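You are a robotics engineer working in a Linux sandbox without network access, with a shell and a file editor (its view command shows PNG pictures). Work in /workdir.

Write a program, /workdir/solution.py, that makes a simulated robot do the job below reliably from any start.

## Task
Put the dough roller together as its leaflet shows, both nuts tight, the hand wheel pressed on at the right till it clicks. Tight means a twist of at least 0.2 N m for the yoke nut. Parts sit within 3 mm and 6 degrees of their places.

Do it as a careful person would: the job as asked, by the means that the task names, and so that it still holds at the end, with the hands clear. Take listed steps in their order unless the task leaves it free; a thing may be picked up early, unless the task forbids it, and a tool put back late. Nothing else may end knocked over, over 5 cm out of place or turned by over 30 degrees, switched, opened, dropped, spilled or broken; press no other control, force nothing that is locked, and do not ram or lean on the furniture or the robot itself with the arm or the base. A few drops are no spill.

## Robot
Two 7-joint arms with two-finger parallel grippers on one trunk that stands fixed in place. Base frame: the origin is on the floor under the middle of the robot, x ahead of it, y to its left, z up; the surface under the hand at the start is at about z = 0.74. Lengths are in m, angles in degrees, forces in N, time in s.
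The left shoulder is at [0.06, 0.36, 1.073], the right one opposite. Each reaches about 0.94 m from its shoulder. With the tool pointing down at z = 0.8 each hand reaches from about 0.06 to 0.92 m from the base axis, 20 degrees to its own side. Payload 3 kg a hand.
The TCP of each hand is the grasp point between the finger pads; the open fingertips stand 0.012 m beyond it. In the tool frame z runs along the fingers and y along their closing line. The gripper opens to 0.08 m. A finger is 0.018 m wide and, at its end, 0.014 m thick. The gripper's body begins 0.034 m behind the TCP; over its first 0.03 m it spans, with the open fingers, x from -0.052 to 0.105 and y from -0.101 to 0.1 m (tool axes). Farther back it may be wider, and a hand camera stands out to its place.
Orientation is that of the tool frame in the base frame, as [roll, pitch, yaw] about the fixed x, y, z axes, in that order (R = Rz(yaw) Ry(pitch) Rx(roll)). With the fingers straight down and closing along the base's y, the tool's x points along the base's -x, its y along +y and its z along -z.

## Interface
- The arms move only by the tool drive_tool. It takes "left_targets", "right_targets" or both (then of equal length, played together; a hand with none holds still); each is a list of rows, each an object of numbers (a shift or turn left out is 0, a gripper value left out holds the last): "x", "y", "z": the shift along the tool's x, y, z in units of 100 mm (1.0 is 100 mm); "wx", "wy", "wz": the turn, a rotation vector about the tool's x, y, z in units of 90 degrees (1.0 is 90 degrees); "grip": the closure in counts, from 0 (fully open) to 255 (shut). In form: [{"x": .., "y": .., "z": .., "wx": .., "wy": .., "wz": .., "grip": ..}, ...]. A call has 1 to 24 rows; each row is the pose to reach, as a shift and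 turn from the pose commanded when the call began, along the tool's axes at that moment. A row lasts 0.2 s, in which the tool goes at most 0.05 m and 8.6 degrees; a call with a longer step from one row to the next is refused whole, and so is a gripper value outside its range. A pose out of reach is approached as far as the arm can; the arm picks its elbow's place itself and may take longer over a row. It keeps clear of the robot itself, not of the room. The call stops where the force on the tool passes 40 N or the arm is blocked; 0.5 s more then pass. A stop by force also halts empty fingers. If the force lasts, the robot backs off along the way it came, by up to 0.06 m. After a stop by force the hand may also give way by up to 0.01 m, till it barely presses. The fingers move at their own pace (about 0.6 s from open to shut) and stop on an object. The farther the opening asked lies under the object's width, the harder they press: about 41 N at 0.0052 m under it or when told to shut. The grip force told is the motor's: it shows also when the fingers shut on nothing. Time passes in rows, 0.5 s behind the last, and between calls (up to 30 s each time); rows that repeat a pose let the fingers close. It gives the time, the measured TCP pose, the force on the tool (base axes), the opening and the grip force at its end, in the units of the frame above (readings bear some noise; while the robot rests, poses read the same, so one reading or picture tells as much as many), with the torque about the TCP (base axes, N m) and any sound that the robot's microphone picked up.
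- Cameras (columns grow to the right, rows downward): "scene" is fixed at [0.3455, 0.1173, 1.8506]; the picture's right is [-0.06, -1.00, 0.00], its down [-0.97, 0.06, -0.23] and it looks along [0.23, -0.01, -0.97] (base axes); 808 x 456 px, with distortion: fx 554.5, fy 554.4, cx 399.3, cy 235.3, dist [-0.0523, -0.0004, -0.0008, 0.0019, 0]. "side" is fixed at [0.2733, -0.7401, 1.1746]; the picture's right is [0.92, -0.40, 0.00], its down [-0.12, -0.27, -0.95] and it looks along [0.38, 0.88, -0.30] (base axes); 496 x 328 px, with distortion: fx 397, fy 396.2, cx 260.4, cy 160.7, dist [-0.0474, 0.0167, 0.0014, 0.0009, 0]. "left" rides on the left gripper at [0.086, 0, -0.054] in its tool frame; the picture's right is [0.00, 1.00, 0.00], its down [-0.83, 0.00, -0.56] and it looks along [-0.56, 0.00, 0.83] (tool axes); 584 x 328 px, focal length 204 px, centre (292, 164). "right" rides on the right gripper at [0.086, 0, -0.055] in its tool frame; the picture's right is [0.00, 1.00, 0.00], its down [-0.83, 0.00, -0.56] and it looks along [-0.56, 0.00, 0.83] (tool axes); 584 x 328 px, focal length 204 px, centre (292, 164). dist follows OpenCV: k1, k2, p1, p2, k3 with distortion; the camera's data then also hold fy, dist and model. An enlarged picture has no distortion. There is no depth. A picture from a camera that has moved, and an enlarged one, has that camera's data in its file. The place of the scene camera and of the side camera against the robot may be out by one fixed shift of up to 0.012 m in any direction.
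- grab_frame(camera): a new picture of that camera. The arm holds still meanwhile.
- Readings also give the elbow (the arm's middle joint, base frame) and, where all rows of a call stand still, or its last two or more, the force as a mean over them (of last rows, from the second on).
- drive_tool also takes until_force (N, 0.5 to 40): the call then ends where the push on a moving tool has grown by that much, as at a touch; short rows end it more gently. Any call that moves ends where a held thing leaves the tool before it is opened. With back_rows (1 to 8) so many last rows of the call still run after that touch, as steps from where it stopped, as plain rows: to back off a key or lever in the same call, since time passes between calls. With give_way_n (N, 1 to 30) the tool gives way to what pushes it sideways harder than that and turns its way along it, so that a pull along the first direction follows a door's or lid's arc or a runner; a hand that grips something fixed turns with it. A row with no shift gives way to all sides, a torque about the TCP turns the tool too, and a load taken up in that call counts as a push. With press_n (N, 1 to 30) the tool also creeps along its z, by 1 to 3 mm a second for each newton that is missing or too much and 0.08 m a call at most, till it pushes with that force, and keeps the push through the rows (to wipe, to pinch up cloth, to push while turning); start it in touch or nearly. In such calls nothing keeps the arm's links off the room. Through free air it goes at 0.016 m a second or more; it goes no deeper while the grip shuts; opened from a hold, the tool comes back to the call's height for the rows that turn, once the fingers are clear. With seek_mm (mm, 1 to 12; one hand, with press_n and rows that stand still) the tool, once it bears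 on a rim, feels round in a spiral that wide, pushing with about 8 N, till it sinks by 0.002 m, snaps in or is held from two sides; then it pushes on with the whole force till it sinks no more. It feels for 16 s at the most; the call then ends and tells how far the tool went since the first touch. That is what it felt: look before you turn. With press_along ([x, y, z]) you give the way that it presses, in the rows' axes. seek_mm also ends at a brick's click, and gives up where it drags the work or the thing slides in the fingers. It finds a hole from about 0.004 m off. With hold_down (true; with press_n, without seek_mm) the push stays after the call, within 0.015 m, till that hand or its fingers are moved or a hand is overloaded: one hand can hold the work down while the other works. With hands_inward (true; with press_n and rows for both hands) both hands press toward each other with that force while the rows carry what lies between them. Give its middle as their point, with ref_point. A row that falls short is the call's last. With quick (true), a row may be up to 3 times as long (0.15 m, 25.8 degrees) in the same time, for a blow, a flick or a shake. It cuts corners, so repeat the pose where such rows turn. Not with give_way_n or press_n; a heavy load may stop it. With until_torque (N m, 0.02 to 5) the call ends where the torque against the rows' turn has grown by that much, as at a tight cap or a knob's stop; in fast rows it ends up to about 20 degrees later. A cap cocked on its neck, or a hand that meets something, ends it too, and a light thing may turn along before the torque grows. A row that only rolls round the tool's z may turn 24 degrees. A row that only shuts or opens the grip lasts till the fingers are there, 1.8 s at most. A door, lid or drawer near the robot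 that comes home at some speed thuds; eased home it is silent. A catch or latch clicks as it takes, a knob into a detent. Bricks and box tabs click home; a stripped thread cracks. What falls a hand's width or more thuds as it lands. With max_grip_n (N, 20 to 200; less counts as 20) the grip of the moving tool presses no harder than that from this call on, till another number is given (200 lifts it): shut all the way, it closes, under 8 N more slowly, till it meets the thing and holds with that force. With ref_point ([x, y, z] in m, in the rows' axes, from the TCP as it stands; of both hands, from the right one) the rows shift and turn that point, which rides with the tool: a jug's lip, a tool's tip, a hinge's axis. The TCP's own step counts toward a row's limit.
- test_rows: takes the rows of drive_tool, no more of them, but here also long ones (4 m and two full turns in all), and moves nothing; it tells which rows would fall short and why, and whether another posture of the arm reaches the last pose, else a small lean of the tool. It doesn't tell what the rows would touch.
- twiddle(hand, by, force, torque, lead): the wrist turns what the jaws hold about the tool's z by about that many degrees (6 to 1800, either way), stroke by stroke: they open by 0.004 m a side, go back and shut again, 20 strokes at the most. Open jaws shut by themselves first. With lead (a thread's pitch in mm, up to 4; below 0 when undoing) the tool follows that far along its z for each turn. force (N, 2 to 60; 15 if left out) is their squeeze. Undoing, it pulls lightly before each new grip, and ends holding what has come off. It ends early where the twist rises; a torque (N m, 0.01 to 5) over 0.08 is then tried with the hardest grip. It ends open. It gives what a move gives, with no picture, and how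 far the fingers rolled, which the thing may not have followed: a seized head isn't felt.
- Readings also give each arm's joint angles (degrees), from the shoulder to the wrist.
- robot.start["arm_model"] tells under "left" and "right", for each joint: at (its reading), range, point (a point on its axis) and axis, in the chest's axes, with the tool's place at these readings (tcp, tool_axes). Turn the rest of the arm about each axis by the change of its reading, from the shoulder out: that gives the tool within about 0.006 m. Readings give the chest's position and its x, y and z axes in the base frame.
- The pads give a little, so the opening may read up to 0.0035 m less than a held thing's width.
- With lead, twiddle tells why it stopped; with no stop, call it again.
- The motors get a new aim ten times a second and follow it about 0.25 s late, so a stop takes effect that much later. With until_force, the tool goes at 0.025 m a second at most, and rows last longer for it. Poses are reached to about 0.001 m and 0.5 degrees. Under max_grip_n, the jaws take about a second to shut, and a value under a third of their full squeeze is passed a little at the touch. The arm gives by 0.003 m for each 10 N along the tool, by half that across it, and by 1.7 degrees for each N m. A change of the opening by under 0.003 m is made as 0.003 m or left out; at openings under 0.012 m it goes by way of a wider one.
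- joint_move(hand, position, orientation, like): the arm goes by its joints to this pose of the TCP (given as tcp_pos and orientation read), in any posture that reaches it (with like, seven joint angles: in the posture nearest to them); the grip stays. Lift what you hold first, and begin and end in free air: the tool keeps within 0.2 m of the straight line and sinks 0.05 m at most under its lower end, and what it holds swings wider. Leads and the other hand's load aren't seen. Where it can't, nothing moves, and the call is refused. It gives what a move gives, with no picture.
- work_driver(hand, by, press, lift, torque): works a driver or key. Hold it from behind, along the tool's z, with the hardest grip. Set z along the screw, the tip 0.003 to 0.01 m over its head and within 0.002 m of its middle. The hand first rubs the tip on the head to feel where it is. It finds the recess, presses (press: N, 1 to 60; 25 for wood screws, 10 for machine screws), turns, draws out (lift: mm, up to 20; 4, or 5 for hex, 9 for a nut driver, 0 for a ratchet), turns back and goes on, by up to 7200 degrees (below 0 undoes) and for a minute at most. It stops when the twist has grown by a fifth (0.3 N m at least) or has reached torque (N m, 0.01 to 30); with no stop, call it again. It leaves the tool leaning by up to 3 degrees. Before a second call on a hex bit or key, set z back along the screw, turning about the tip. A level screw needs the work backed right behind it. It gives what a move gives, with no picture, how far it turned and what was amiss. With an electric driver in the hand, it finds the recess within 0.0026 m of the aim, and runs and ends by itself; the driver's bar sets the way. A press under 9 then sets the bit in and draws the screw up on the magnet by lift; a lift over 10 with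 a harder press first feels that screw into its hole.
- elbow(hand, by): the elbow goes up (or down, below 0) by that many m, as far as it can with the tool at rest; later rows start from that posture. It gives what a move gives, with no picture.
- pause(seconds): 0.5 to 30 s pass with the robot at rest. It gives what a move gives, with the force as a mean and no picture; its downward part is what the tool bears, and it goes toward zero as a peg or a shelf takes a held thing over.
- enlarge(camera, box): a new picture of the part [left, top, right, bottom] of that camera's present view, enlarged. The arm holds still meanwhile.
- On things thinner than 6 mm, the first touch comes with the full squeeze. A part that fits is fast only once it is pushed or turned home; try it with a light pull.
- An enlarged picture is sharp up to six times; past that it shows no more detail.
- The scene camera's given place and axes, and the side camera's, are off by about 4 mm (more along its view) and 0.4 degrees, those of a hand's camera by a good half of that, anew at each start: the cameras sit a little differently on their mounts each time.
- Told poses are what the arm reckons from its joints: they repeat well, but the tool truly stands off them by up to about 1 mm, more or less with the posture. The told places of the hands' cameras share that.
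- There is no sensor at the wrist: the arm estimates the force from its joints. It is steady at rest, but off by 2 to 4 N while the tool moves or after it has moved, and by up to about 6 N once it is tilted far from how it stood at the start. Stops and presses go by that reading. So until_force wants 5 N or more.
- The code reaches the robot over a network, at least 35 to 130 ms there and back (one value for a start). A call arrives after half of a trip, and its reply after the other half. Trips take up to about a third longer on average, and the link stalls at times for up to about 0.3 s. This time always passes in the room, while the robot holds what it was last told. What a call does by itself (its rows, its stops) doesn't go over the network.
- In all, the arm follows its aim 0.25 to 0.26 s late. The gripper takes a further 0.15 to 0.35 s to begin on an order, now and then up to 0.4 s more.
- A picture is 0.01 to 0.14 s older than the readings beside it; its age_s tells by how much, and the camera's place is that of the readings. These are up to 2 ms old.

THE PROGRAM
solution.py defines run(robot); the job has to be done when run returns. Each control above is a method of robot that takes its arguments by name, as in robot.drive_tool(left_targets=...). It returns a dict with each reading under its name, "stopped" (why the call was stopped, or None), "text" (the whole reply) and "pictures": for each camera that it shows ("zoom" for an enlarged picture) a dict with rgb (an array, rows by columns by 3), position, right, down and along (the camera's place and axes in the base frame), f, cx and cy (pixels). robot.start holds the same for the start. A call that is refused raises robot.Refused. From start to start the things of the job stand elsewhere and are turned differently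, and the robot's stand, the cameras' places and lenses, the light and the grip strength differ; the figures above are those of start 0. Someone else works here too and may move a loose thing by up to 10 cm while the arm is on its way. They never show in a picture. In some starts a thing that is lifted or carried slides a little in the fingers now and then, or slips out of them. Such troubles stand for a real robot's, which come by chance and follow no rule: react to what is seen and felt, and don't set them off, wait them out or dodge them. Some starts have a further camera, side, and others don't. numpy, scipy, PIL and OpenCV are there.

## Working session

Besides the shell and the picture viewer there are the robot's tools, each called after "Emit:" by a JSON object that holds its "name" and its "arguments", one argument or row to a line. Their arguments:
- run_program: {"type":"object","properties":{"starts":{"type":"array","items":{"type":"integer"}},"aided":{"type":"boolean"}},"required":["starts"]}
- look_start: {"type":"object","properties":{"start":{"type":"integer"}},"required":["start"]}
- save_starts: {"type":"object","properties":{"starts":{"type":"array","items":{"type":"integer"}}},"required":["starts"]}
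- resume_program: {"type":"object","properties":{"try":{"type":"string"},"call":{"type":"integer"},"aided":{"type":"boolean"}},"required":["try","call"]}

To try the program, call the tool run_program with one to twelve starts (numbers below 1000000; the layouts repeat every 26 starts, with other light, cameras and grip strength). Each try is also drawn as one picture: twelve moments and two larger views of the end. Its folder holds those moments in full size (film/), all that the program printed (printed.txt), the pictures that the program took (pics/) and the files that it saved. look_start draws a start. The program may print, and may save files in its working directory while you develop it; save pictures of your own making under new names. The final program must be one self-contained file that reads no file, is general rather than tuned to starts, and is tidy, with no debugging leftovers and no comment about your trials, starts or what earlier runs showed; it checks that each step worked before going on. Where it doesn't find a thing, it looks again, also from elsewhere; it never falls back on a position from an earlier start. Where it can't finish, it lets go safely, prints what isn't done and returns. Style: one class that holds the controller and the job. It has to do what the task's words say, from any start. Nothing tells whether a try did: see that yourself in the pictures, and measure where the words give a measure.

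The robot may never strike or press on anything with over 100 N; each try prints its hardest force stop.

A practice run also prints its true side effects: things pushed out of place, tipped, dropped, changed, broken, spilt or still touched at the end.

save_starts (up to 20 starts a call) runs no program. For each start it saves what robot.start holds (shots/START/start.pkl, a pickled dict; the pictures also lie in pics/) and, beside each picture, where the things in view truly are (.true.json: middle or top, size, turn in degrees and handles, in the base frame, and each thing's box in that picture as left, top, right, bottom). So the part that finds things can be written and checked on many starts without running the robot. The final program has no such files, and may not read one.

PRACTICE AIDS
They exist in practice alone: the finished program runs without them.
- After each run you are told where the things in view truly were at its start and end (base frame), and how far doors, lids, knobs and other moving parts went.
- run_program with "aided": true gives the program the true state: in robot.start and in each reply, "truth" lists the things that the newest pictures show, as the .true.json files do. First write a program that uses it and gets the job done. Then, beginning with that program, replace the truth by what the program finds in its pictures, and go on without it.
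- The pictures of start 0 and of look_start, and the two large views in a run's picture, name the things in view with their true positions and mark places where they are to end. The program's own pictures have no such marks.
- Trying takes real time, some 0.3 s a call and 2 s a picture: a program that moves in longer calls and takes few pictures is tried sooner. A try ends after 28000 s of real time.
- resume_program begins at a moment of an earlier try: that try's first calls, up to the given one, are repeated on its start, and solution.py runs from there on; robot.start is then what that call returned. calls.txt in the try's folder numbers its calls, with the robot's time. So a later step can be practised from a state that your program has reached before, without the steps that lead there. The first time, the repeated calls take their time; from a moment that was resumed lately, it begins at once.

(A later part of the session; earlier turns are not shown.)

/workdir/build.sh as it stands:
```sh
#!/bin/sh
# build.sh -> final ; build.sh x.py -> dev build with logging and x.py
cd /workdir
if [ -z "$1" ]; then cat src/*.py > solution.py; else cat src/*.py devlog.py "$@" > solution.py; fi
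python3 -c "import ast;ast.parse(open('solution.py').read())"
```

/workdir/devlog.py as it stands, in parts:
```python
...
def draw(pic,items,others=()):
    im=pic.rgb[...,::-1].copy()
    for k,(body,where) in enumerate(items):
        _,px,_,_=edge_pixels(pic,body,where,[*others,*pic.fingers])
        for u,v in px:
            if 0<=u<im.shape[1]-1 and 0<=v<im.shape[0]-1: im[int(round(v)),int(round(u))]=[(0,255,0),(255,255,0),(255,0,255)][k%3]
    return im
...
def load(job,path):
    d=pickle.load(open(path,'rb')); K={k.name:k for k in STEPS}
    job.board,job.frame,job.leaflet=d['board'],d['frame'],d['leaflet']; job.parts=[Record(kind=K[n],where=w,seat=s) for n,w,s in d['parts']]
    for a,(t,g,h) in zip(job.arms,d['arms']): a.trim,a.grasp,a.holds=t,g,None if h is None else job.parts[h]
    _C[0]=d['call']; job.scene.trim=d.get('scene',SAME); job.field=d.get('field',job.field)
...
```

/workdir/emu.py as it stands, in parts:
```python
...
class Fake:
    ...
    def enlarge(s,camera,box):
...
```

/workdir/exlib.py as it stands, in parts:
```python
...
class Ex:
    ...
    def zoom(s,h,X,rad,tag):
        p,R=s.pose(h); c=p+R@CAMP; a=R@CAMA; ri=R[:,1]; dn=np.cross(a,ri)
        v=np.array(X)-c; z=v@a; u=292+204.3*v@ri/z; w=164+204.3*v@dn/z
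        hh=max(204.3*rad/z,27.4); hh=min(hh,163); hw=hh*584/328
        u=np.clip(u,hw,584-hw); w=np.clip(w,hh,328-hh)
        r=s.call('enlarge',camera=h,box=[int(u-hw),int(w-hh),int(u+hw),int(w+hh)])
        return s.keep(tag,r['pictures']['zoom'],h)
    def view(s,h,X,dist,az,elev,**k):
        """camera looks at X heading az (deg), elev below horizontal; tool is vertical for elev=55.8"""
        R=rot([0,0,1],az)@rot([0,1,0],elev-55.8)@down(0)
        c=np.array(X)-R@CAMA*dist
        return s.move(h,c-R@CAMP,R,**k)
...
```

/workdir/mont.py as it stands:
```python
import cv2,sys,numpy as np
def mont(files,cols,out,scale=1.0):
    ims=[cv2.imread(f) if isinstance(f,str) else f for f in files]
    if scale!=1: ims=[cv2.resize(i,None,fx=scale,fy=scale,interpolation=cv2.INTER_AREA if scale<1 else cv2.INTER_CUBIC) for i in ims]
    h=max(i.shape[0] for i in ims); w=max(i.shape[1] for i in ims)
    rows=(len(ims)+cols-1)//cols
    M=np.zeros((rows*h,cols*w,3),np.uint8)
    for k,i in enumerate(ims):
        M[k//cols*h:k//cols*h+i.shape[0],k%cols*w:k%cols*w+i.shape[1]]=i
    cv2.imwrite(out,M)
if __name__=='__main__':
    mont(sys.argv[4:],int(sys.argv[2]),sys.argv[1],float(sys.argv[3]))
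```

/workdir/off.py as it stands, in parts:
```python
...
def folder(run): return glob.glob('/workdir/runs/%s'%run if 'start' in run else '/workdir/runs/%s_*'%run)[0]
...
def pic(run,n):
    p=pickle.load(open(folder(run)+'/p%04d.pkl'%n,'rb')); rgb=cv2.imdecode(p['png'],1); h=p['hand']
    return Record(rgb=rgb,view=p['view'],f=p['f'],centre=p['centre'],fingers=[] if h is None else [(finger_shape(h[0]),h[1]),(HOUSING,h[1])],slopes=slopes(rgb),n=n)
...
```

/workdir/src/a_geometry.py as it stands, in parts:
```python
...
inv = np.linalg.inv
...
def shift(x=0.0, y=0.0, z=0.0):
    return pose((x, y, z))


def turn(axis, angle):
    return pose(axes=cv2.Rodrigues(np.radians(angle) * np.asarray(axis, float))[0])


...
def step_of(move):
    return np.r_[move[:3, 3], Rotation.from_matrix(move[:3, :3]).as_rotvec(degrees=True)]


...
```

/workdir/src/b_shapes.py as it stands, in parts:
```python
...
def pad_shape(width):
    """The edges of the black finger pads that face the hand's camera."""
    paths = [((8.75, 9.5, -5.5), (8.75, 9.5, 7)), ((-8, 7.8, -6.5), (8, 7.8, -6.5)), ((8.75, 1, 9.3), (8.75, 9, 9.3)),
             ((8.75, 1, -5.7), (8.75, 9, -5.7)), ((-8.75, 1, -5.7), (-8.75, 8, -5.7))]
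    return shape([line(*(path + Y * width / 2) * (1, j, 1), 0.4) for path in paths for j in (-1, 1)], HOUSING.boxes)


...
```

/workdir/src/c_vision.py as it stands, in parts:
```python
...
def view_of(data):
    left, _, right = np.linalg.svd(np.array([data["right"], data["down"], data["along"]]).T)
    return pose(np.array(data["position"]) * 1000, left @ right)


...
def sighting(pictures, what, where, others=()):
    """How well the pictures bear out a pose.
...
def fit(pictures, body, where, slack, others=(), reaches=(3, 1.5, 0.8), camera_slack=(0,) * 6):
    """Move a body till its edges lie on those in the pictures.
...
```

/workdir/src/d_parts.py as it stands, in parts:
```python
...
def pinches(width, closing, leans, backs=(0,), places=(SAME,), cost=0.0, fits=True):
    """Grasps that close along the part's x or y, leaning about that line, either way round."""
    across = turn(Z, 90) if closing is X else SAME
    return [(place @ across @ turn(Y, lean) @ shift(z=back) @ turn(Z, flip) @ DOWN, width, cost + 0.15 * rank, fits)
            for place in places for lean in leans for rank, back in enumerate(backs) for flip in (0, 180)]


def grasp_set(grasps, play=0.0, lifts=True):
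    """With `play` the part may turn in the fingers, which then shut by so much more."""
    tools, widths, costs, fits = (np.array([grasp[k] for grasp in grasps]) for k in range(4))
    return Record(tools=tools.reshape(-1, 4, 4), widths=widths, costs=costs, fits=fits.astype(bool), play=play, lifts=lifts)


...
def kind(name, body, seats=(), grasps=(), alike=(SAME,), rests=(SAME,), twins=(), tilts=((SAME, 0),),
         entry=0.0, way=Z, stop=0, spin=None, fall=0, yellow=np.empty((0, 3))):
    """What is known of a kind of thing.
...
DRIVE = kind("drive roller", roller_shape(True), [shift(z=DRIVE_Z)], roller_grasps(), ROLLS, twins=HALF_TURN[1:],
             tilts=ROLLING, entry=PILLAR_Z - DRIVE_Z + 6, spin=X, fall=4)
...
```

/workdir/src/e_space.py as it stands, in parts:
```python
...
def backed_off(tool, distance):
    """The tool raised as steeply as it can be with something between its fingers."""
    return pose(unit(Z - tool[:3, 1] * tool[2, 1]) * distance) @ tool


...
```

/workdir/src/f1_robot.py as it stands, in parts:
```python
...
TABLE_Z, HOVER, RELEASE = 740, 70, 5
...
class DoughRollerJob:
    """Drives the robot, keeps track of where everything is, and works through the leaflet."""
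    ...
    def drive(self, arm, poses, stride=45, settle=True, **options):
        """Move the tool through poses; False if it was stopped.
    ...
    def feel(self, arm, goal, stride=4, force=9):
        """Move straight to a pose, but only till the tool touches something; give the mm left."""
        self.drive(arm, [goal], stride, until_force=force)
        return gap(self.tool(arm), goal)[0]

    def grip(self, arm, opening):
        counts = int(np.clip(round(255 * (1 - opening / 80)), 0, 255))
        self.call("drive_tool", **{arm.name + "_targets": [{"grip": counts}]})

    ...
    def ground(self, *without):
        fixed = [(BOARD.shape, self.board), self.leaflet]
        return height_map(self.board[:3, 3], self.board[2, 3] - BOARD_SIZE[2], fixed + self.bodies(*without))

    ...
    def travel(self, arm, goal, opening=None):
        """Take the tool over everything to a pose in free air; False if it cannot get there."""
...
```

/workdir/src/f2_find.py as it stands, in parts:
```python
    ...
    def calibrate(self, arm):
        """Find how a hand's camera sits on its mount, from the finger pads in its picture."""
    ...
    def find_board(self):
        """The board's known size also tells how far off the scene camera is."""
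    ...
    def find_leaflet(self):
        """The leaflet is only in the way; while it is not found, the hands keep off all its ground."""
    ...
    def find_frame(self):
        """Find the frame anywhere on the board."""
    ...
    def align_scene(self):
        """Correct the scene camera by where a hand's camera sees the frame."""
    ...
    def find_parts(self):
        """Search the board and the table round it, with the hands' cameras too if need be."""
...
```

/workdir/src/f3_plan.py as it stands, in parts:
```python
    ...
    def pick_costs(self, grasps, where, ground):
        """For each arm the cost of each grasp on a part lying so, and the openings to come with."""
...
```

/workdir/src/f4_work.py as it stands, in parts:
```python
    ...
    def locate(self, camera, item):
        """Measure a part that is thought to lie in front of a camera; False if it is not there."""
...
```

View /workdir/v/m.png

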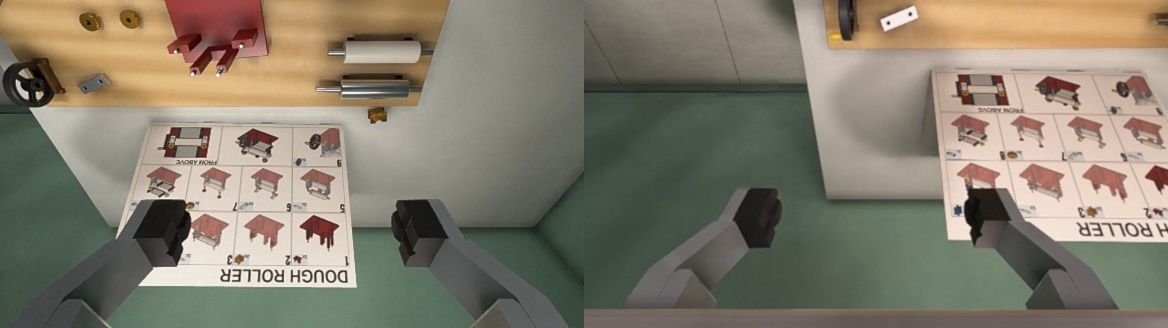

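```bash
cd /workdir; export OMP_NUM_THREADS=1; cat > t20.py <<'E'
from off import *
ims=[]
for r in ['019_start2']+['020_start%d'%s for s in (0,1,3,4,6,9)]:
  for n in (1,2):
    p=pic(r,n); w,tool=pickle.load(open(folder(r)+'/p%04d.pkl'%n,'rb'))['hand']
    st=pickle.load(open(folder(r)+'/start.pkl','rb')); told=view_of(st['pictures'][['left','right'][n-1]])
    pads=kind('pads',pad_shape(w)); p.fingers=()
    v0=p.view.copy()
    # told view of the zoom picture
    f=sorted(glob.glob(folder(r)+'/pics/*zoom.json'))[n-1]; v0=view_of(json.load(open(f)))
    res=[]
    for offset in product((-4,0,4),repeat=3):
        p.view=v0@shift(*offset)
        fit([p],pads.shape,tool,np.zeros((6,6)),(),(4,2,1,0.5),(4,4,6,0,0,0.3))
        s=sighting([p],pads,tool); res.append((s.share,s.evidence,step_of(inv(told)@p.view@inv(v0)@told)[:3].round(1),p.view))
    res.sort(key=lambda r:-r[0])
    print(r,n,round(p.f),[(round(a,2),round(b),c) for a,b,c,_ in res[:25:6]])
    p.view=res[0][3]
    if 'start6' in r: ims.append(cv2.resize(draw(p,[(pads.shape,tool)]),None,fx=2,fy=2))
mont(ims,1,'v/m.png')
E
python3 t20.py; grep -n "wheel" runs/020_start0/log.txt | head -30 | cut -c1-220
```

```text
019_start2 1 256 [(np.float64(0.6), 38, array([-0. ,  1.6,  5.5])), (np.float64(0.6), 38, array([-0. ,  1.6,  5.5])), (np.float64(0.28), 10, array([-4.6, -2.3, -2.5])), (np.float64(0.21), 7, array([ 4.8, -2.1, -2.4])), (np.float64(0.09), -7, array([-3.1,  5.1, -8.7]))]
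019_start2 2 255 [(np.float64(0.6), 32, array([-0.5,  3.4, -1.5])), (np.float64(0.39), 14, array([2. , 4.9, 2.6])), (np.float64(0.3), 13, array([-2.9,  4.9,  2.4])), (np.float64(0.06), -10, array([-5.8, -6. , -1.3])), (np.float64(0.03), -12, array([-4.1, -6.3,  7.6]))]
020_start0 1 255 [(np.float64(0.56), 28, array([ 0.8,  1.2, -3.5])), (np.float64(0.56), 28, array([ 0.8,  1.2, -3.5])), (np.float64(0.3), 12, array([3.1, 2.5, 0.6])), (np.float64(0.15), 0, array([-4.7,  0.9, -4.4])), (np.float64(0.05), -10, array([ 0.7, -3. ,  2.9]))]
020_start0 2 253 [(np.float64(0.6), 34, array([ 1.3, -0.4,  6. ])), (np.float64(0.23), 7, array([-3.2, -4.3, -1.7])), (np.float64(0.21), 7, array([ 6. , -4.7, -1.9])), (np.float64(0.1), 0, array([-1. ,  3.6,  6. ])), (np.float64(0.06), -8, array([ 1.5,  4.8, -1.7]))]
020_start1 1 256 [(np.float64(0.6), 38, array([-1.5, -0.9,  0.2])), (np.float64(0.6), 38, array([-1.5, -0.9,  0.2])), (np.float64(0.41), 18, array([1. , 0.7, 4.1])), (np.float64(0.12), 0, array([ 5.2, -1.9, -3. ])), (np.float64(0.06), -12, array([ 0.5,  6.5, -5.8]))]
020_start1 2 254 [(np.float64(0.6), 42, array([-0.5, -1.9, -3.5])), (np.float64(0.47), 21, array([ 2. , -0.2,  0.6])), (np.float64(0.46), 20, array([-2.9, -0.3,  0.5])), (np.float64(0.28), 5, array([-0.4,  0.8,  5.2])), (np.float64(0.09), -7, array([-4.3,  5.2, -3.4]))]
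020_start3 1 254 [(np.float64(0.59), 31, array([-0.8, -1.4, -3.3])), (np.float64(0.41), 23, array([-1.3, -1.7, -4. ])), (np.float64(0.31), 7, array([-3.4,  0.1,  1.2])), (np.float64(0.15), -1, array([ 6.2, -3.6, -6.6])), (np.float64(0.08), -6, array([ 1.4,  2.5, -3. ]))]
020_start3 2 255 [(np.float64(0.6), 37, array([ 1.5,  2.1, -2. ])), (np.float64(0.6), 37, array([ 1.5,  2.1, -2. ])), (np.float64(0.41), 18, array([-1.2,  3.5,  2.1])), (np.float64(0.16), 2, array([-5.3,  1.1, -5.2])), (np.float64(0.05), -11, array([ 1.3, -2.2,  4.5]))]
020_start4 1 254 [(np.float64(0.6), 37, array([ 0.8, -0.3,  0.3])), (np.float64(0.6), 37, array([ 0.8, -0.3,  0.3])), (np.float64(0.41), 19, array([-1.6,  1.5,  4.2])), (np.float64(0.17), 7, array([0.8, 5.3, 4.2])), (np.float64(0.1), -4, array([-3.7,  2.7, -3.2]))]
020_start4 2 256 [(np.float64(0.6), 37, array([-1.9, -0.9,  3.9])), (np.float64(0.6), 37, array([-1.9, -0.9,  3.9])), (np.float64(0.17), 4, array([ 2.6, -0.7,  4.3])), (np.float64(0.11), -1, array([0.7, 3.4, 3.8])), (np.float64(0.07), -4, array([ 5.9, -0. , -4.5]))]
020_start6 1 254 [(np.float64(0.6), 40, array([ 0.1, -0.5,  3.7])), (np.float64(0.46), 18, array([-2.3,  1.3,  7.4])), (np.float64(0.36), 13, array([-4.5, -4.3, -4.3])), (np.float64(0.19), 1, array([0.2, 1.7, 0.4])), (np.float64(0.08), -7, array([4.1, 6.1, 3.9]))]
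020_start6 2 256 [(np.float64(0.54), 25, array([ 1.7,  1.1, -7. ])), (np.float64(0.25), 9, array([-0.8,  2.3, -2.6])), (np.float64(0.24), 9, array([-0.7,  2.4, -2.7])), (np.float64(0.08), -9, array([-6.5, -5.2, -0.4])), (np.float64(0.03), -16, array([-2.9, -2.8,  5. ]))]
020_start9 1 255 [(np.float64(0.6), 37, array([-0.5,  1.4,  0.3])), (np.float64(0.6), 38, array([-0.5,  1.4,  0.3])), (np.float64(0.39), 17, array([-2.9,  3.2,  4.2])), (np.float64(0.14), 1, array([-3. ,  5.9,  0.2])), (np.float64(0.07), -9, array([ 5.7, -7. ,  1.8]))]
020_start9 2 255 [(np.float64(0.6), 31, array([-0.6,  1.2, -3.4])), (np.float64(0.6), 31, array([-0.6,  1.2, -3.4])), (np.float64(0.28), 11, array([1.5, 3. , 0.4])), (np.float64(0.13), -2, array([ 5.3,  0.4, -5.5])), (np.float64(0.04), -11, array([-5.5, -6.8, -0.4]))]
21:    rec012 p27 hand wheel 0.50/117 (744.0 -266.3 791.7 | -0.1 0.2 -90.1)
476:> plan #368 t851 [<hand wheel (744.0 -266.3 791.7 | -0.1 0.2 -90.1)>]
477:< plan <move hand wheel right cost 0.8 lift 0.0 w 11/27 grasp (24.0 35.0 4.6 | 180.0 -24.0 180.0) to S(101.8 0.0 66.7 | 0.0 0.0 0.0)> cpu 1.1
479:> locate #374 t865 right <hand wheel (744.0 -266.3 791.7 | -0.1 0.2 -90.1)>
480:   fit203 p375 hand wheel 0.39/98 (745.6 -265.9 791.7 | -1.7 0.1 -90.2) d [-0.43  1.58  0.04 -1.62 -0.18 -0.09] n4
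481:   fit204 p375 hand wheel 0.51/103 (745.6 -265.9 791.9 | 10.2 -0.0 -90.2) d [ 0.01  0.08  0.13 11.85 -0.08  0.02] n3
482:   rec205 p375 hand wheel 0.38/99 (745.6 -265.8 791.7 | -0.2 0.2 -90.1)
489:    fit206 p383 hand wheel 0.48/97 (585.6 144.7 933.5 | 0.1 0.2 140.8) d [0.48 1.69 1.13 0.06 0.43 0.28] n1
490:    fit207 p383 hand wheel 0.51/100 (585.5 144.6 933.8 | 0.5 0.1 140.9) d [0.41 1.86 1.37 0.44 0.33 0.35] n36
497:    fit210 p387 hand wheel 0.56/131 (587.9 144.2 820.0 | 0.0 -0.7 140.7) d [-0.06  0.31  0.55 -0.   -0.1   0.02] n1
498:    fit211 p387 hand wheel 0.56/132 (587.9 144.1 820.1 | 0.0 -0.7 140.7) d [-0.1   0.37  0.65 -0.01 -0.15  0.03] n36
527:   fit216 p410 hand wheel 0.31/42 (606.3 128.9 819.5 | 0.1 -0.2 141.0) d [ 1.02  1.75 -0.63 -0.    0.08  0.38] n9
532: > locate #414 t918 scene <hand wheel (606.3 128.9 819.5 | 0.1 -0.2 141.0)>
533:    fit219 p415 hand wheel 0.33/152 (606.3 127.7 819.5 | -0.7 -0.2 141.1) d [-0.76  0.91 -0.   -0.77 -0.01  0.12] n4
534:    fit220 p415 hand wheel 0.44/167 (606.4 127.8 819.5 | -38.9 -0.1 141.1) d [ -0.01  -0.16  -0.03 -38.23   0.01   0.02] n3
535:    rec221 p415 hand wheel 0.24/135 (613.3 128.4 792.1 | 0.1 -0.7 141.2)
538:> plan #423 t918 [<hand wheel (606.4 127.8 819.5 | -38.9 -0.1 141.1)>]
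539:< plan <move hand wheel left cost 1.6 lift 0.0 w 11/27 grasp (24.2 35.0 7.7 | 180.0 16.0 0.0) to S(101.8 0.0 66.7 | 20.0 0.0 0.0)> cpu 1.2
541:> locate #428 t932 left <hand wheel (606.4 127.8 819.5 | -38.9 -0.1 141.1)>
542:   fit222 p429 hand wheel 0.45/128 (607.3 127.4 818.7 | -38.2 -0.1 141.2) d [-0.99  0.29 -0.79  0.72 -0.05  0.13] n4
543:   fit223 p429 hand wheel 0.45/128 (607.5 127.4 818.6 | -38.1 -0.2 141.3) d [-0.16 -0.03 -0.15  0.13 -0.11  0.03] n3
544:   rec224 p429 hand wheel 0.08/-2 (673.1 125.3 789.7 | 6.2 -2.1 139.5)
563:     rec231 p458 hand wheel 0.03/-22 (733.4 -274.1 792.8 | 16.4 19.8 89.9)
564:     rec232 p459 hand wheel 0.04/-1 (630.8 169.3 792.3 | 16.8 11.4 149.3)
565:     rec233 p460 hand wheel 0.01/-3 (631.3 94.1 805.7 | 82.8 -14.4 47.9)
566:     rec234 p461 hand wheel 0.06/-1 (585.9 37.2 792.1 | 9.1 -3.7 50.5)
567:     rec235 p462 hand wheel 0.07/-26 (448.0 -67.6 780.1 | 22.8 3.3 177.4)
568:     rec236 p463 hand wheel 0.05/1 (631.5 168.1 792.0 | 17.4 11.3 146.2)
569:     rec237 p464 hand wheel 0.01/12 (644.5 87.2 804.9 | -99.0 -0.0 55.0)
570:     rec238 p465 hand wheel 0.05/-7 (447.9 282.5 780.2 | 21.0 2.6 -179.7)
```

```bash
cd /workdir; sed -n 483,560p runs/020_start0/log.txt | cut -c1-200; echo; grep -n "> press" -A22 runs/019_start2/log.txt | cut -c1-200
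```

```text
> take #375 t865
   . 377 9 (779.0 -289.4 802.4 | 168.9 -23.8 94.4) F [0.9, 0.7, 0.4] T [0.12, 0.19, 0.07] w 27.2
   feel left 0.7 [-0.55  0.33  0.14]
   . 378  (779.0 -289.9 802.4 | 168.9 -23.5 94.3) F [-0.7, 0.9, 0.4] T [0.13, 0.07, 0.02] w 10.6
> insert #379 t876
 > sight #382 t883
    fit206 p383 hand wheel 0.48/97 (585.6 144.7 933.5 | 0.1 0.2 140.8) d [0.48 1.69 1.13 0.06 0.43 0.28] n1
    fit207 p383 hand wheel 0.51/100 (585.5 144.6 933.8 | 0.5 0.1 140.9) d [0.41 1.86 1.37 0.44 0.33 0.35] n36
    fit208 p383 frame 0.44/102 (685.0 65.1 753.0 | 0.0 -0.2 140.8) d [ 3.01 -0.64  0.67  0.01 -0.07  0.35] n1
    fit209 p383 frame 0.40/105 (684.5 64.7 752.4 | 0.0 -0.1 140.7) d [ 3.14 -0.    0.1   0.01  0.03  0.2 ] n1
   . 385 9 (548.1 133.3 838.3 | 179.9 -23.7 -39.5) F [0.8, 0.5, -0.8] T [-0.01, 0.04, -0.19] w 10.6
   . 386 9 (548.8 133.7 823.2 | 180.0 -22.9 -39.6) F [1.0, 0.5, -0.3] T [0.05, 0.08, -0.16] w 10.6
   feel left 0.6 [0.17 0.25 0.54]
 > sight #386 t890
    fit210 p387 hand wheel 0.56/131 (587.9 144.2 820.0 | 0.0 -0.7 140.7) d [-0.06  0.31  0.55 -0.   -0.1   0.02] n1
    fit211 p387 hand wheel 0.56/132 (587.9 144.1 820.1 | 0.0 -0.7 140.7) d [-0.1   0.37  0.65 -0.01 -0.15  0.03] n36
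    fit212 p387 frame 0.75/164 (685.6 65.2 753.1 | 0.1 -0.2 140.7) d [-0.42 -0.43  0.14  0.03 -0.02 -0.14] n1
    fit213 p387 frame 0.75/163 (685.6 65.2 753.0 | 0.1 -0.2 140.7) d [-0.42 -0.42  0.03  0.04 -0.02 -0.13] n1
   . 390 9 (560.0 125.8 822.9 | -179.7 -23.3 -39.7) F [0.5, 0.6, -0.3] T [0.08, 0.01, -0.14] w 10.6
   feel left 0.7 [0.55 0.09 0.41]
   . 391 9 (568.2 118.6 823.3 | 179.8 -23.6 -39.4) F [-0.4, 2.0, -0.4] T [0.0, -0.07, -0.22] w 10.6
   feel left 0.6 [-0.55 -0.29 -0.04]
> press #391 t896
   . 392  (568.2 118.4 823.4 | 179.8 -23.6 -39.3) F [-2.5, 2.8, -1.6] T [0.02, -0.01, -0.12] w 10.6
   . 393  (568.3 118.4 823.3 | 179.8 -23.6 -39.3) F [-4.2, 3.0, -0.5] T [0.03, -0.07, -0.13] w 10.6
   . 394  (568.4 118.3 823.5 | 179.7 -23.5 -39.1) F [-6.1, 4.4, -1.8] T [0.01, -0.04, -0.11] w 10.6
   . 395  (568.4 118.2 823.3 | 179.8 -23.5 -39.1) F [-7.7, 4.9, -0.3] T [0.08, -0.03, -0.08] w 10.6
   . 396  (568.6 118.4 823.5 | 179.7 -23.4 -39.0) F [-8.9, 5.1, -1.0] T [0.09, 0.07, -0.09] w 10.6
   . 397  (569.2 118.4 822.9 | 179.8 -23.4 -38.9) F [-10.3, 5.2, -0.2] T [0.15, 0.05, -0.06] w 10.6
   . 398  (569.2 117.7 823.2 | 179.7 -23.2 -38.7) F [-12.2, 6.3, -1.4] T [0.14, 0.11, 0.01] w 10.6
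   . 399  (569.2 117.5 823.3 | 179.7 -23.2 -38.6) F [-12.5, 6.6, -1.7] T [0.14, 0.13, 0.03] w 10.6
   . 400  (569.7 117.5 823.2 | 179.7 -23.1 -38.5) F [-13.9, 7.8, -2.1] T [0.16, 0.19, 0.1] w 10.6
   . 401  (569.7 117.3 823.1 | 179.7 -23.0 -38.4) F [-16.0, 9.3, -2.2] T [0.16, 0.22, 0.07] w 10.6
   . 402  (569.8 117.5 823.2 | 179.7 -23.0 -38.5) F [-17.6, 9.7, -2.1] T [0.16, 0.23, 0.04] w 10.6
   . 403  (569.9 117.4 823.0 | 179.7 -22.9 -38.5) F [-19.5, 10.5, -2.2] T [0.19, 0.24, 0.03] w 10.6
   . 404  (569.9 117.2 823.1 | 179.7 -22.8 -38.4) F [-20.9, 11.8, -2.4] T [0.18, 0.26, 0.04] w 10.6
   . 405  (570.1 117.3 823.2 | 179.7 -22.8 -38.4) F [-22.5, 12.1, -2.4] T [0.19, 0.27, 0.0] w 10.6
   . 406  (570.1 117.2 823.2 | 179.7 -22.7 -38.3) F [-24.3, 13.0, -2.6] T [0.23, 0.29, 0.01] w 10.6
   . 407  (570.5 116.8 823.6 | 179.7 -22.5 -38.3) F [-25.3, 13.9, -2.9] T [0.24, 0.35, 0.01] w 10.6
< press FAILED cpu 0.0
  . 408  (569.4 117.6 823.5 | 179.7 -22.5 -38.3) F [0.5, 0.9, -0.5] T [-0.07, 0.03, -0.21] w 16.6
> check_seat #409 t912
   fit214 p410 frame 0.56/30 (686.5 65.0 753.0 | 0.1 -0.2 140.6) d [-0.79 -0.46 -0.06  0.    0.   -0.11] n1
   fit215 p410 frame 0.57/30 (686.7 65.1 753.1 | 0.1 -0.2 140.6) d [-0.82 -0.6  -0.03  0.    0.   -0.1 ] n1
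   fit216 p410 hand wheel 0.31/42 (606.3 128.9 819.5 | 0.1 -0.2 141.0) d [ 1.02  1.75 -0.63 -0.    0.08  0.38] n9
> review #410 t912
 > find_frame #410 t912
    fit217 p414 frame 0.51/116 (686.7 63.1 753.0 | 0.1 -0.2 140.5) d [-0.57 -1.9   0.   -0.   -0.   -0.04] n1
    fit218 p414 frame 0.50/116 (686.7 63.1 753.0 | -0.1 0.2 -39.5) d [-0.58  0.95 -0.    0.    0.   -0.04] n1
 > locate #414 t918 scene <hand wheel (606.3 128.9 819.5 | 0.1 -0.2 141.0)>
    fit219 p415 hand wheel 0.33/152 (606.3 127.7 819.5 | -0.7 -0.2 141.1) d [-0.76  0.91 -0.   -0.77 -0.01  0.12] n4
    fit220 p415 hand wheel 0.44/167 (606.4 127.8 819.5 | -38.9 -0.1 141.1) d [ -0.01  -0.16  -0.03 -38.23   0.01   0.02] n3
    rec221 p415 hand wheel 0.24/135 (613.3 128.4 792.1 | 0.1 -0.7 141.2)
 > find_parts #415 t918
  > search #415 t918
> plan #423 t918 [<hand wheel (606.4 127.8 819.5 | -38.9 -0.1 141.1)>]
< plan <move hand wheel left cost 1.6 lift 0.0 w 11/27 grasp (24.2 35.0 7.7 | 180.0 16.0 0.0) to S(101.8 0.0 66.7 | 20.0 0.0 0.0)> cpu 1.2
   . 427  (331.0 417.1 1173.4 | 179.9 0.1 -168.3) F [0.2, -0.7, 0.5] T [0.13, 0.05, 0.06] w 27.4
> locate #428 t932 left <hand wheel (606.4 127.8 819.5 | -38.9 -0.1 141.1)>
   fit222 p429 hand wheel 0.45/128 (607.3 127.4 818.7 | -38.2 -0.1 141.2) d [-0.99  0.29 -0.79  0.72 -0.05  0.13] n4
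   fit223 p429 hand wheel 0.45/128 (607.5 127.4 818.6 | -38.1 -0.2 141.3) d [-0.16 -0.03 -0.15  0.13 -0.11  0.03] n3
   rec224 p429 hand wheel 0.08/-2 (673.1 125.3 789.7 | 6.2 -2.1 139.5)
> take #429 t932
   . 431 9 (568.1 117.1 802.9 | 140.9 12.2 131.1) F [-2.3, 0.5, 0.5] T [-0.02, -0.29, 0.02] w 27.4
   feel left 0.5 [-0.11 -0.38  0.26]
   . 432  (568.2 117.6 803.1 | 140.9 12.2 131.2) F [-2.0, 2.0, 0.7] T [-0.05, -0.36, 0.02] w 10.8
> insert #433 t942
    ! 435 drive_tool left stopped in row 3 (left hand): the held thing left the tool; the commanded pose is now the measured one 
 < travel FAILED cpu 0.1 left (548.6 137.7 952.4 | -159.2 14.8 146.0)
< insert FAILED cpu 0.1
> review #435 t944
 > find_frame #435 t944
    fit225 p438 frame 0.00/-63 (542.8 -98.3 753.0 | -0.2 0.1 -93.9) d [ 0.88  0.2   0.   -0.   -0.01  1.55] n1
    fit226 p438 frame 0.00/-66 (543.0 -95.3 753.0 | 0.2 -0.1 86.0) d [ 0.57 -0.21  0.    0.    0.01  1.44] n1
    fit227 p442 frame 0.22/-4 (697.0 58.8 752.8 | -0.1 0.2 -45.9) d [-0.35  2.07 -0.29 -0.01 -0.    1.53] n1
    fit228 p442 frame 0.21/-9 (696.9 58.7 752.7 | 0.1 -0.2 134.0) d [ 0.36 -1.96 -0.35  0.01  0.    1.47] n1
    fit229 p447 frame 0.39/53 (687.9 62.5 751.3 | 0.1 -0.2 141.6) d [ 2.18  2.5  -1.77 -0.   -0.   -0.9 ] n1
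    fit230 p447 frame 0.39/53 (687.9 62.5 751.3 | -0.1 0.2 -38.4) d [-2.18 -2.5  -1.77  0.    0.   -0.9 ] n1

572:> press #413 t1057
573-   . 414  (654.6 89.6 842.2 | -162.7 6.8 -1.0) F [9.3, -0.9, -0.1] T [0.32, 0.36, 0.08] w 10.9
574-   . 415  (654.2 89.5 842.5 | -162.6 6.5 -0.8) F [13.2, -0.5, -1.0] T [0.32, 0.25, 0.18] w 10.9
575-   . 416  (653.9 89.4 842.7 | -162.6 6.3 -0.8) F [14.7, 1.7, -2.2] T [0.26, 0.17, 0.14] w 10.9
576-   . 417  (653.5 89.5 842.8 | -162.6 6.1 -0.8) F [15.8, 1.5, -2.6] T [0.25, 0.01, 0.15] w 10.9
577-   ! 418 drive_tool right  heard: snap
578-   . 418  (653.0 89.1 843.3 | -162.6 6.1 -1.1) F [19.0, 2.6, -2.8] T [0.25, 0.09, 0.06] w 10.9
579-  . 419  (653.1 89.4 842.9 | -162.4 6.2 -1.1) F [3.1, 0.3, -0.2] T [0.09, 0.28, 0.01] w 16.8
580-> check_seat #420 t1064
581-   fit257 p421 frame 0.48/58 (530.1 69.1 751.8 | 0.2 -0.1 -3.0) d [ 0.11  0.61  0.13  0.01  0.   -0.09] n1
582-   fit258 p421 frame 0.48/58 (530.1 69.2 751.8 | 0.2 -0.1 -3.0) d [ 0.12  0.66  0.13  0.01  0.   -0.15] n1
583-   fit259 p421 hand wheel 0.42/102 (630.9 63.7 818.7 | 29.7 0.5 -3.1) d [-0.63 -0.04 -0.04 -0.44  0.49 -0.44] n9
584-> withdraw #421 t1064
```

View /workdir/v/m.png

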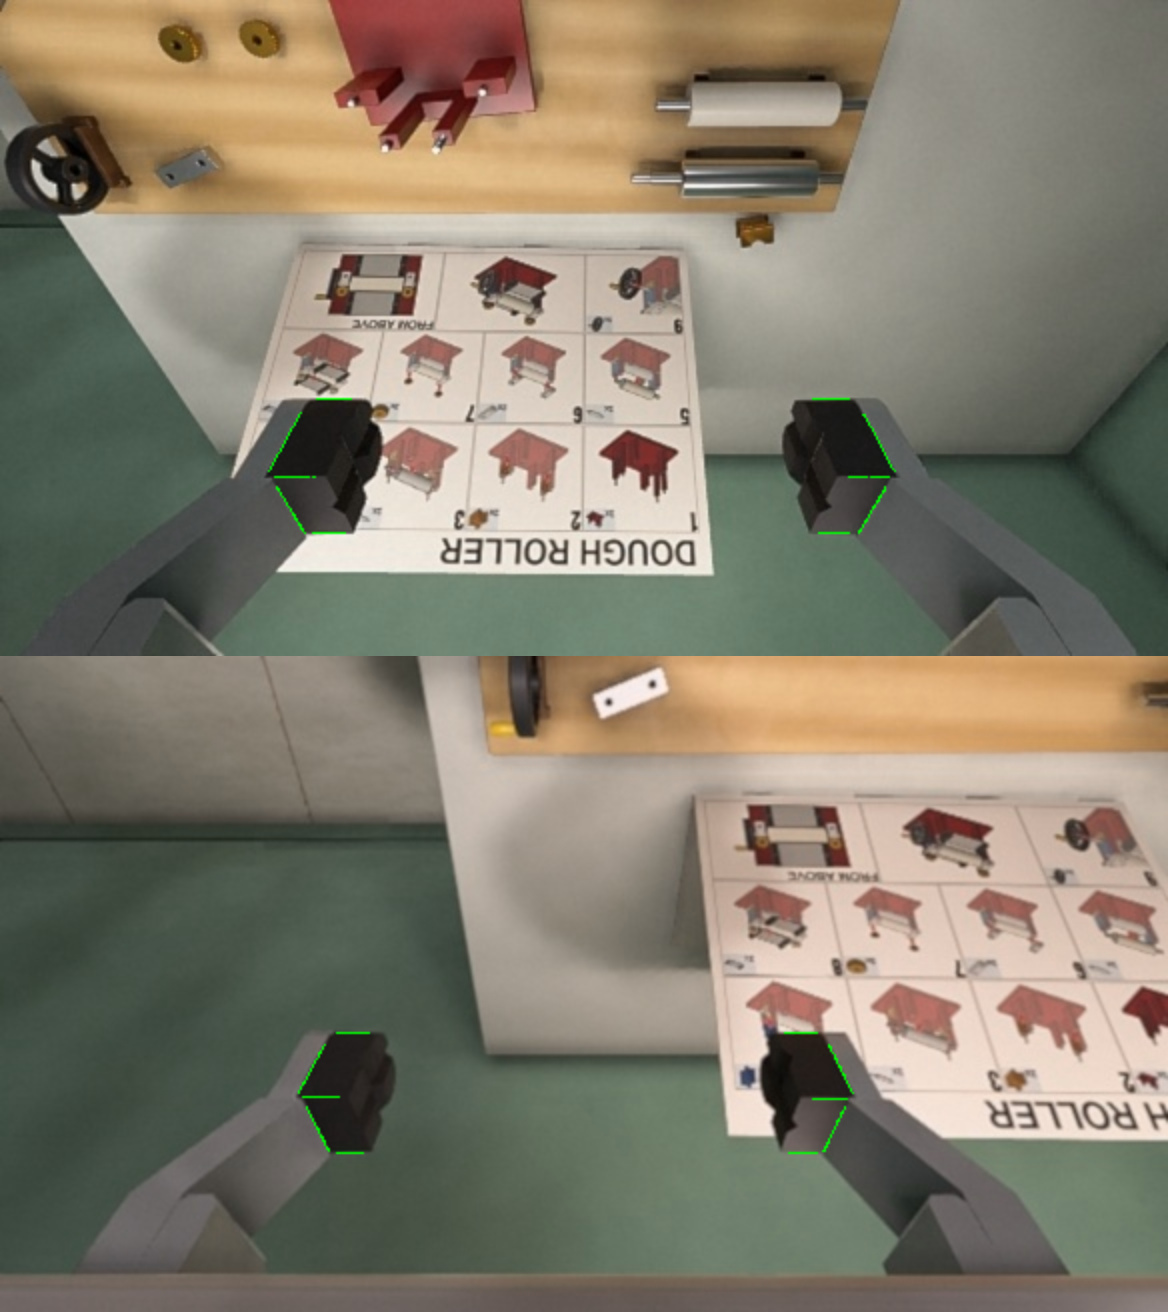

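```bash
cd /workdir
cat > x7.py <<'E'
def truth(job):
    r=job.robot.grab_frame(camera='scene')
    return [t for t in r['truth'] if t['name']=='drive roller'][0]
def run(robot):
    job=DoughRollerJob(robot); arm=job.arms[0]; QUIET[0]=1
    for a in job.arms: job.calibrate(a)
    job.find_board(); job.find_leaflet(); job.find_frame(); job.align_scene(); job.find_parts()
    item=[p for p in job.parts if p.kind is DRIVE][0]
    for x,back,lean,roll in [(24,7,0,0),(24,7,24,0),(24,7,0,18),(36,2,0,0),(36,7,0,0),(36,7,24,0),(50,2,0,0),(24,9,24,12)]:
        gs=pinches(36,Y,(lean,-lean),(back,),[shift(x)@turn(X,r) for r in (roll,-roll)])
        G=grasp_set(gs); c,o=job.pick_costs(G,item.where,job.ground(item)); k=c[0].argmin()
        if not np.isfinite(c[0,k]): print(x,back,lean,roll,'no'); continue
        g=G.tools[k]
        job.travel(arm,backed_off(item.where@g,HOVER),o[k]); job.locate(arm,item)
        t=item.where@g; job.drive(arm,[backed_off(t,30)]); job.feel(arm,t,5); job.grip(arm,0)
        job.drive(arm,[shift(z=30)@t],15); a=job.robot.enlarge(camera='left',box=[0,0,584,328])['truth']
        job.drive(arm,[shift(z=75)@t,shift(z=30)@t,shift(z=75)@t,shift(x=-45,z=75)@t,shift(z=75)@t,shift(z=30)@t]); b=job.robot.enlarge(camera='left',box=[0,0,584,328])['truth']
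        print(x,back,lean,roll,[q['tilt'] for q in a+b if q['name']=='drive roller'],job.reading['left_grasp_force'])
        job.feel(arm,t,3); job.grip(arm,o[k]); job.drive(arm,[backed_off(t,HOVER)],20)
E
./build.sh x7.py
```

```text
(no output)
```

Emit:
{"name": "run_program", "arguments": {
  "starts": [2,28,54],
  "aided": true
}}

```text
start 2: the program ran to its end; ended at 172 s after 145 calls; force stops 0; side effects: none; picture: runs/023_start2/film.png
truly, at the start (base frame, m): roller frame middle [0.531, 0.069, 0.818], turned -3.0 degrees; drive roller middle [0.665, 0.336, 0.772], turned 0.0 degrees; pressure roller middle [0.595, 0.345, 0.772], turned 0.0 degrees; bronze bearing middle [0.616, 0.196, 0.763], turned 28.0 degrees; blue spacer middle [0.523, 0.403, 0.77], turned -27.0 degrees; roller yoke middle [0.553, -0.271, 0.758], turned 132.0 degrees; dough chute middle [0.413, 0.24, 0.759], turned 85.0 degrees; bronze bearing middle [0.415, 0.439, 0.763], turned 0.0 degrees; blue spacer middle [0.396, 0.013, 0.77], turned -137.0 degrees; roller yoke middle [0.47, -0.262, 0.758], turned -44.0 degrees; dough chute middle [0.389, -0.202, 0.759], turned -92.0 degrees; yoke nut middle [0.518, -0.091, 0.759], turned 103.0 degrees; yoke nut middle [0.493, -0.18, 0.759], turned 111.0 degrees; hand wheel middle [0.646, -0.276, 0.792], turned 180.0 degrees; dough roller board middle [0.545, 0.07, 0.755], turned -90.0 degrees; roast peanut dish middle [0.852, -0.109, 1.389], turned -90.0 degrees
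truly, at the end (base frame, m): roller frame middle [0.531, 0.069, 0.818], turned -3.0 degrees; drive roller middle [0.665, 0.333, 0.772], turned -180.0 degrees; pressure roller middle [0.595, 0.345, 0.772], turned 0.0 degrees; bronze bearing middle [0.616, 0.196, 0.763], turned 28.0 degrees; blue spacer middle [0.523, 0.403, 0.77], turned -27.0 degrees; roller yoke middle [0.553, -0.271, 0.758], turned 132.0 degrees; dough chute middle [0.413, 0.24, 0.759], turned 85.0 degrees; bronze bearing middle [0.415, 0.439, 0.763], turned 0.0 degrees; blue spacer middle [0.396, 0.013, 0.77], turned -137.0 degrees; roller yoke middle [0.47, -0.262, 0.758], turned -44.0 degrees; dough chute middle [0.389, -0.202, 0.759], turned -91.0 degrees; yoke nut middle [0.518, -0.091, 0.759], turned 103.0 degrees; yoke nut middle [0.493, -0.18, 0.759], turned 111.0 degrees; hand wheel middle [0.646, -0.276, 0.792], turned 180.0 degrees; dough roller board middle [0.545, 0.07, 0.755], turned -90.0 degrees; dough roller leaflet middle [0.863, 0.035, 0.873], turned -88.0 degrees
24 7 0 0 [90, 87] 41.9
24 7 24 0 [90, 90] 41.9
24 7 0 18 [90, 90] 42.2
36 2 0 0 [90, 90] 41.9
36 7 0 0 [90, 90] 41.6
36 7 24 0 [87, 84] 42.3
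50 2 0 0 no
24 9 24 12 [90, 90] 42.4

start 28: the program ran to its end; ended at 179 s after 157 calls; force stops 0; side effects: none; picture: runs/023_start28/film.png
truly, at the start (base frame, m): roller frame middle [0.531, 0.069, 0.818], turned -3.0 degrees; drive roller middle [0.665, 0.336, 0.772], turned 0.0 degrees; pressure roller middle [0.595, 0.345, 0.772], turned 0.0 degrees; bronze bearing middle [0.616, 0.196, 0.763], turned 28.0 degrees; blue spacer middle [0.523, 0.403, 0.77], turned -27.0 degrees; roller yoke middle [0.553, -0.271, 0.758], turned 132.0 degrees; dough chute middle [0.413, 0.24, 0.759], turned 85.0 degrees; bronze bearing middle [0.415, 0.439, 0.763], turned 0.0 degrees; blue spacer middle [0.396, 0.013, 0.77], turned -137.0 degrees; roller yoke middle [0.47, -0.262, 0.758], turned -44.0 degrees; dough chute middle [0.389, -0.202, 0.759], turned -92.0 degrees; yoke nut middle [0.518, -0.091, 0.759], turned 103.0 degrees; yoke nut middle [0.493, -0.18, 0.759], turned 111.0 degrees; hand wheel middle [0.646, -0.276, 0.792], turned 180.0 degrees; lid finial middle [0.84, 0.217, 1.386], turned -90.0 degrees; dough roller board middle [0.545, 0.07, 0.755], turned -90.0 degrees
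truly, at the end (base frame, m): roller frame middle [0.531, 0.069, 0.818], turned -3.0 degrees; drive roller middle [0.665, 0.335, 0.772], turned 0.0 degrees; pressure roller middle [0.595, 0.345, 0.772], turned 0.0 degrees; bronze bearing middle [0.616, 0.196, 0.763], turned 28.0 degrees; blue spacer middle [0.523, 0.403, 0.77], turned -27.0 degrees; roller yoke middle [0.553, -0.271, 0.758], turned 132.0 degrees; dough chute middle [0.413, 0.24, 0.759], turned 85.0 degrees; bronze bearing middle [0.415, 0.439, 0.763], turned 0.0 degrees; blue spacer middle [0.396, 0.013, 0.77], turned -137.0 degrees; roller yoke middle [0.47, -0.262, 0.758], turned -44.0 degrees; dough chute middle [0.389, -0.202, 0.759], turned -92.0 degrees; yoke nut middle [0.518, -0.091, 0.759], turned 103.0 degrees; yoke nut middle [0.493, -0.18, 0.759], turned 111.0 degrees; hand wheel middle [0.646, -0.276, 0.792], turned 180.0 degrees; dough roller board middle [0.545, 0.07, 0.755], turned -90.0 degrees; dough roller leaflet middle [0.863, 0.035, 0.873], turned -88.0 degrees
24 7 0 0 [90, 90] 38.7
24 7 24 0 [90, 89] 39.7
24 7 0 18 [90, 90] 38.9
36 2 0 0 [90, 90] 38.7
36 7 0 0 [90, 90] 39.0
36 7 24 0 [90, 90] 39.0
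50 2 0 0 [90, 90] 39.6
24 9 24 12 [90, 90] 38.9

start 54: the program ran to its end; ended at 180 s after 157 calls; force stops 0; side effects: none; picture: runs/023_start54/film.png
truly, at the start (base frame, m): roller frame middle [0.531, 0.069, 0.818], turned -3.0 degrees; drive roller middle [0.665, 0.336, 0.772], turned 0.0 degrees; pressure roller middle [0.595, 0.345, 0.772], turned 0.0 degrees; bronze bearing middle [0.616, 0.196, 0.763], turned 28.0 degrees; blue spacer middle [0.523, 0.403, 0.77], turned -27.0 degrees; roller yoke middle [0.553, -0.271, 0.758], turned 132.0 degrees; dough chute middle [0.413, 0.24, 0.759], turned 85.0 degrees; bronze bearing middle [0.415, 0.439, 0.763], turned 0.0 degrees; blue spacer middle [0.396, 0.013, 0.77], turned -137.0 degrees; roller yoke middle [0.47, -0.262, 0.758], turned -44.0 degrees; dough chute middle [0.389, -0.202, 0.759], turned -92.0 degrees; yoke nut middle [0.518, -0.091, 0.759], turned 103.0 degrees; yoke nut middle [0.493, -0.18, 0.759], turned 111.0 degrees; hand wheel middle [0.646, -0.276, 0.792], turned 180.0 degrees; dough roller board middle [0.545, 0.07, 0.755], turned -90.0 degrees
truly, at the end (base frame, m): roller frame middle [0.531, 0.069, 0.818], turned -3.0 degrees; drive roller middle [0.665, 0.335, 0.772], turned 0.0 degrees; pressure roller middle [0.595, 0.345, 0.772], turned 0.0 degrees; bronze bearing middle [0.616, 0.196, 0.763], turned 28.0 degrees; blue spacer middle [0.523, 0.403, 0.77], turned -27.0 degrees; roller yoke middle [0.553, -0.271, 0.758], turned 132.0 degrees; dough chute middle [0.413, 0.24, 0.759], turned 85.0 degrees; bronze bearing middle [0.415, 0.439, 0.763], turned 0.0 degrees; blue spacer middle [0.396, 0.013, 0.77], turned -137.0 degrees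; roller yoke middle [0.47, -0.262, 0.758], turned -44.0 degrees; dough chute middle [0.389, -0.202, 0.759], turned -91.0 degrees; yoke nut middle [0.518, -0.091, 0.759], turned 103.0 degrees; yoke nut middle [0.493, -0.18, 0.759], turned 111.0 degrees; hand wheel middle [0.646, -0.276, 0.792], turned 180.0 degrees; dough roller board middle [0.545, 0.07, 0.755], turned -90.0 degrees; dough roller leaflet middle [0.863, 0.035, 0.873], turned -88.0 degrees
24 7 0 0 [90, 90] 38.6
24 7 24 0 [90, 90] 39.0
24 7 0 18 [90, 90] 39.0
36 2 0 0 [90, 90] 39.0
36 7 0 0 [90, 90] 38.8
36 7 24 0 [87, 86] 39.3
50 2 0 0 [90, 90] 38.9
24 9 24 12 [90, 90] 38.7
```

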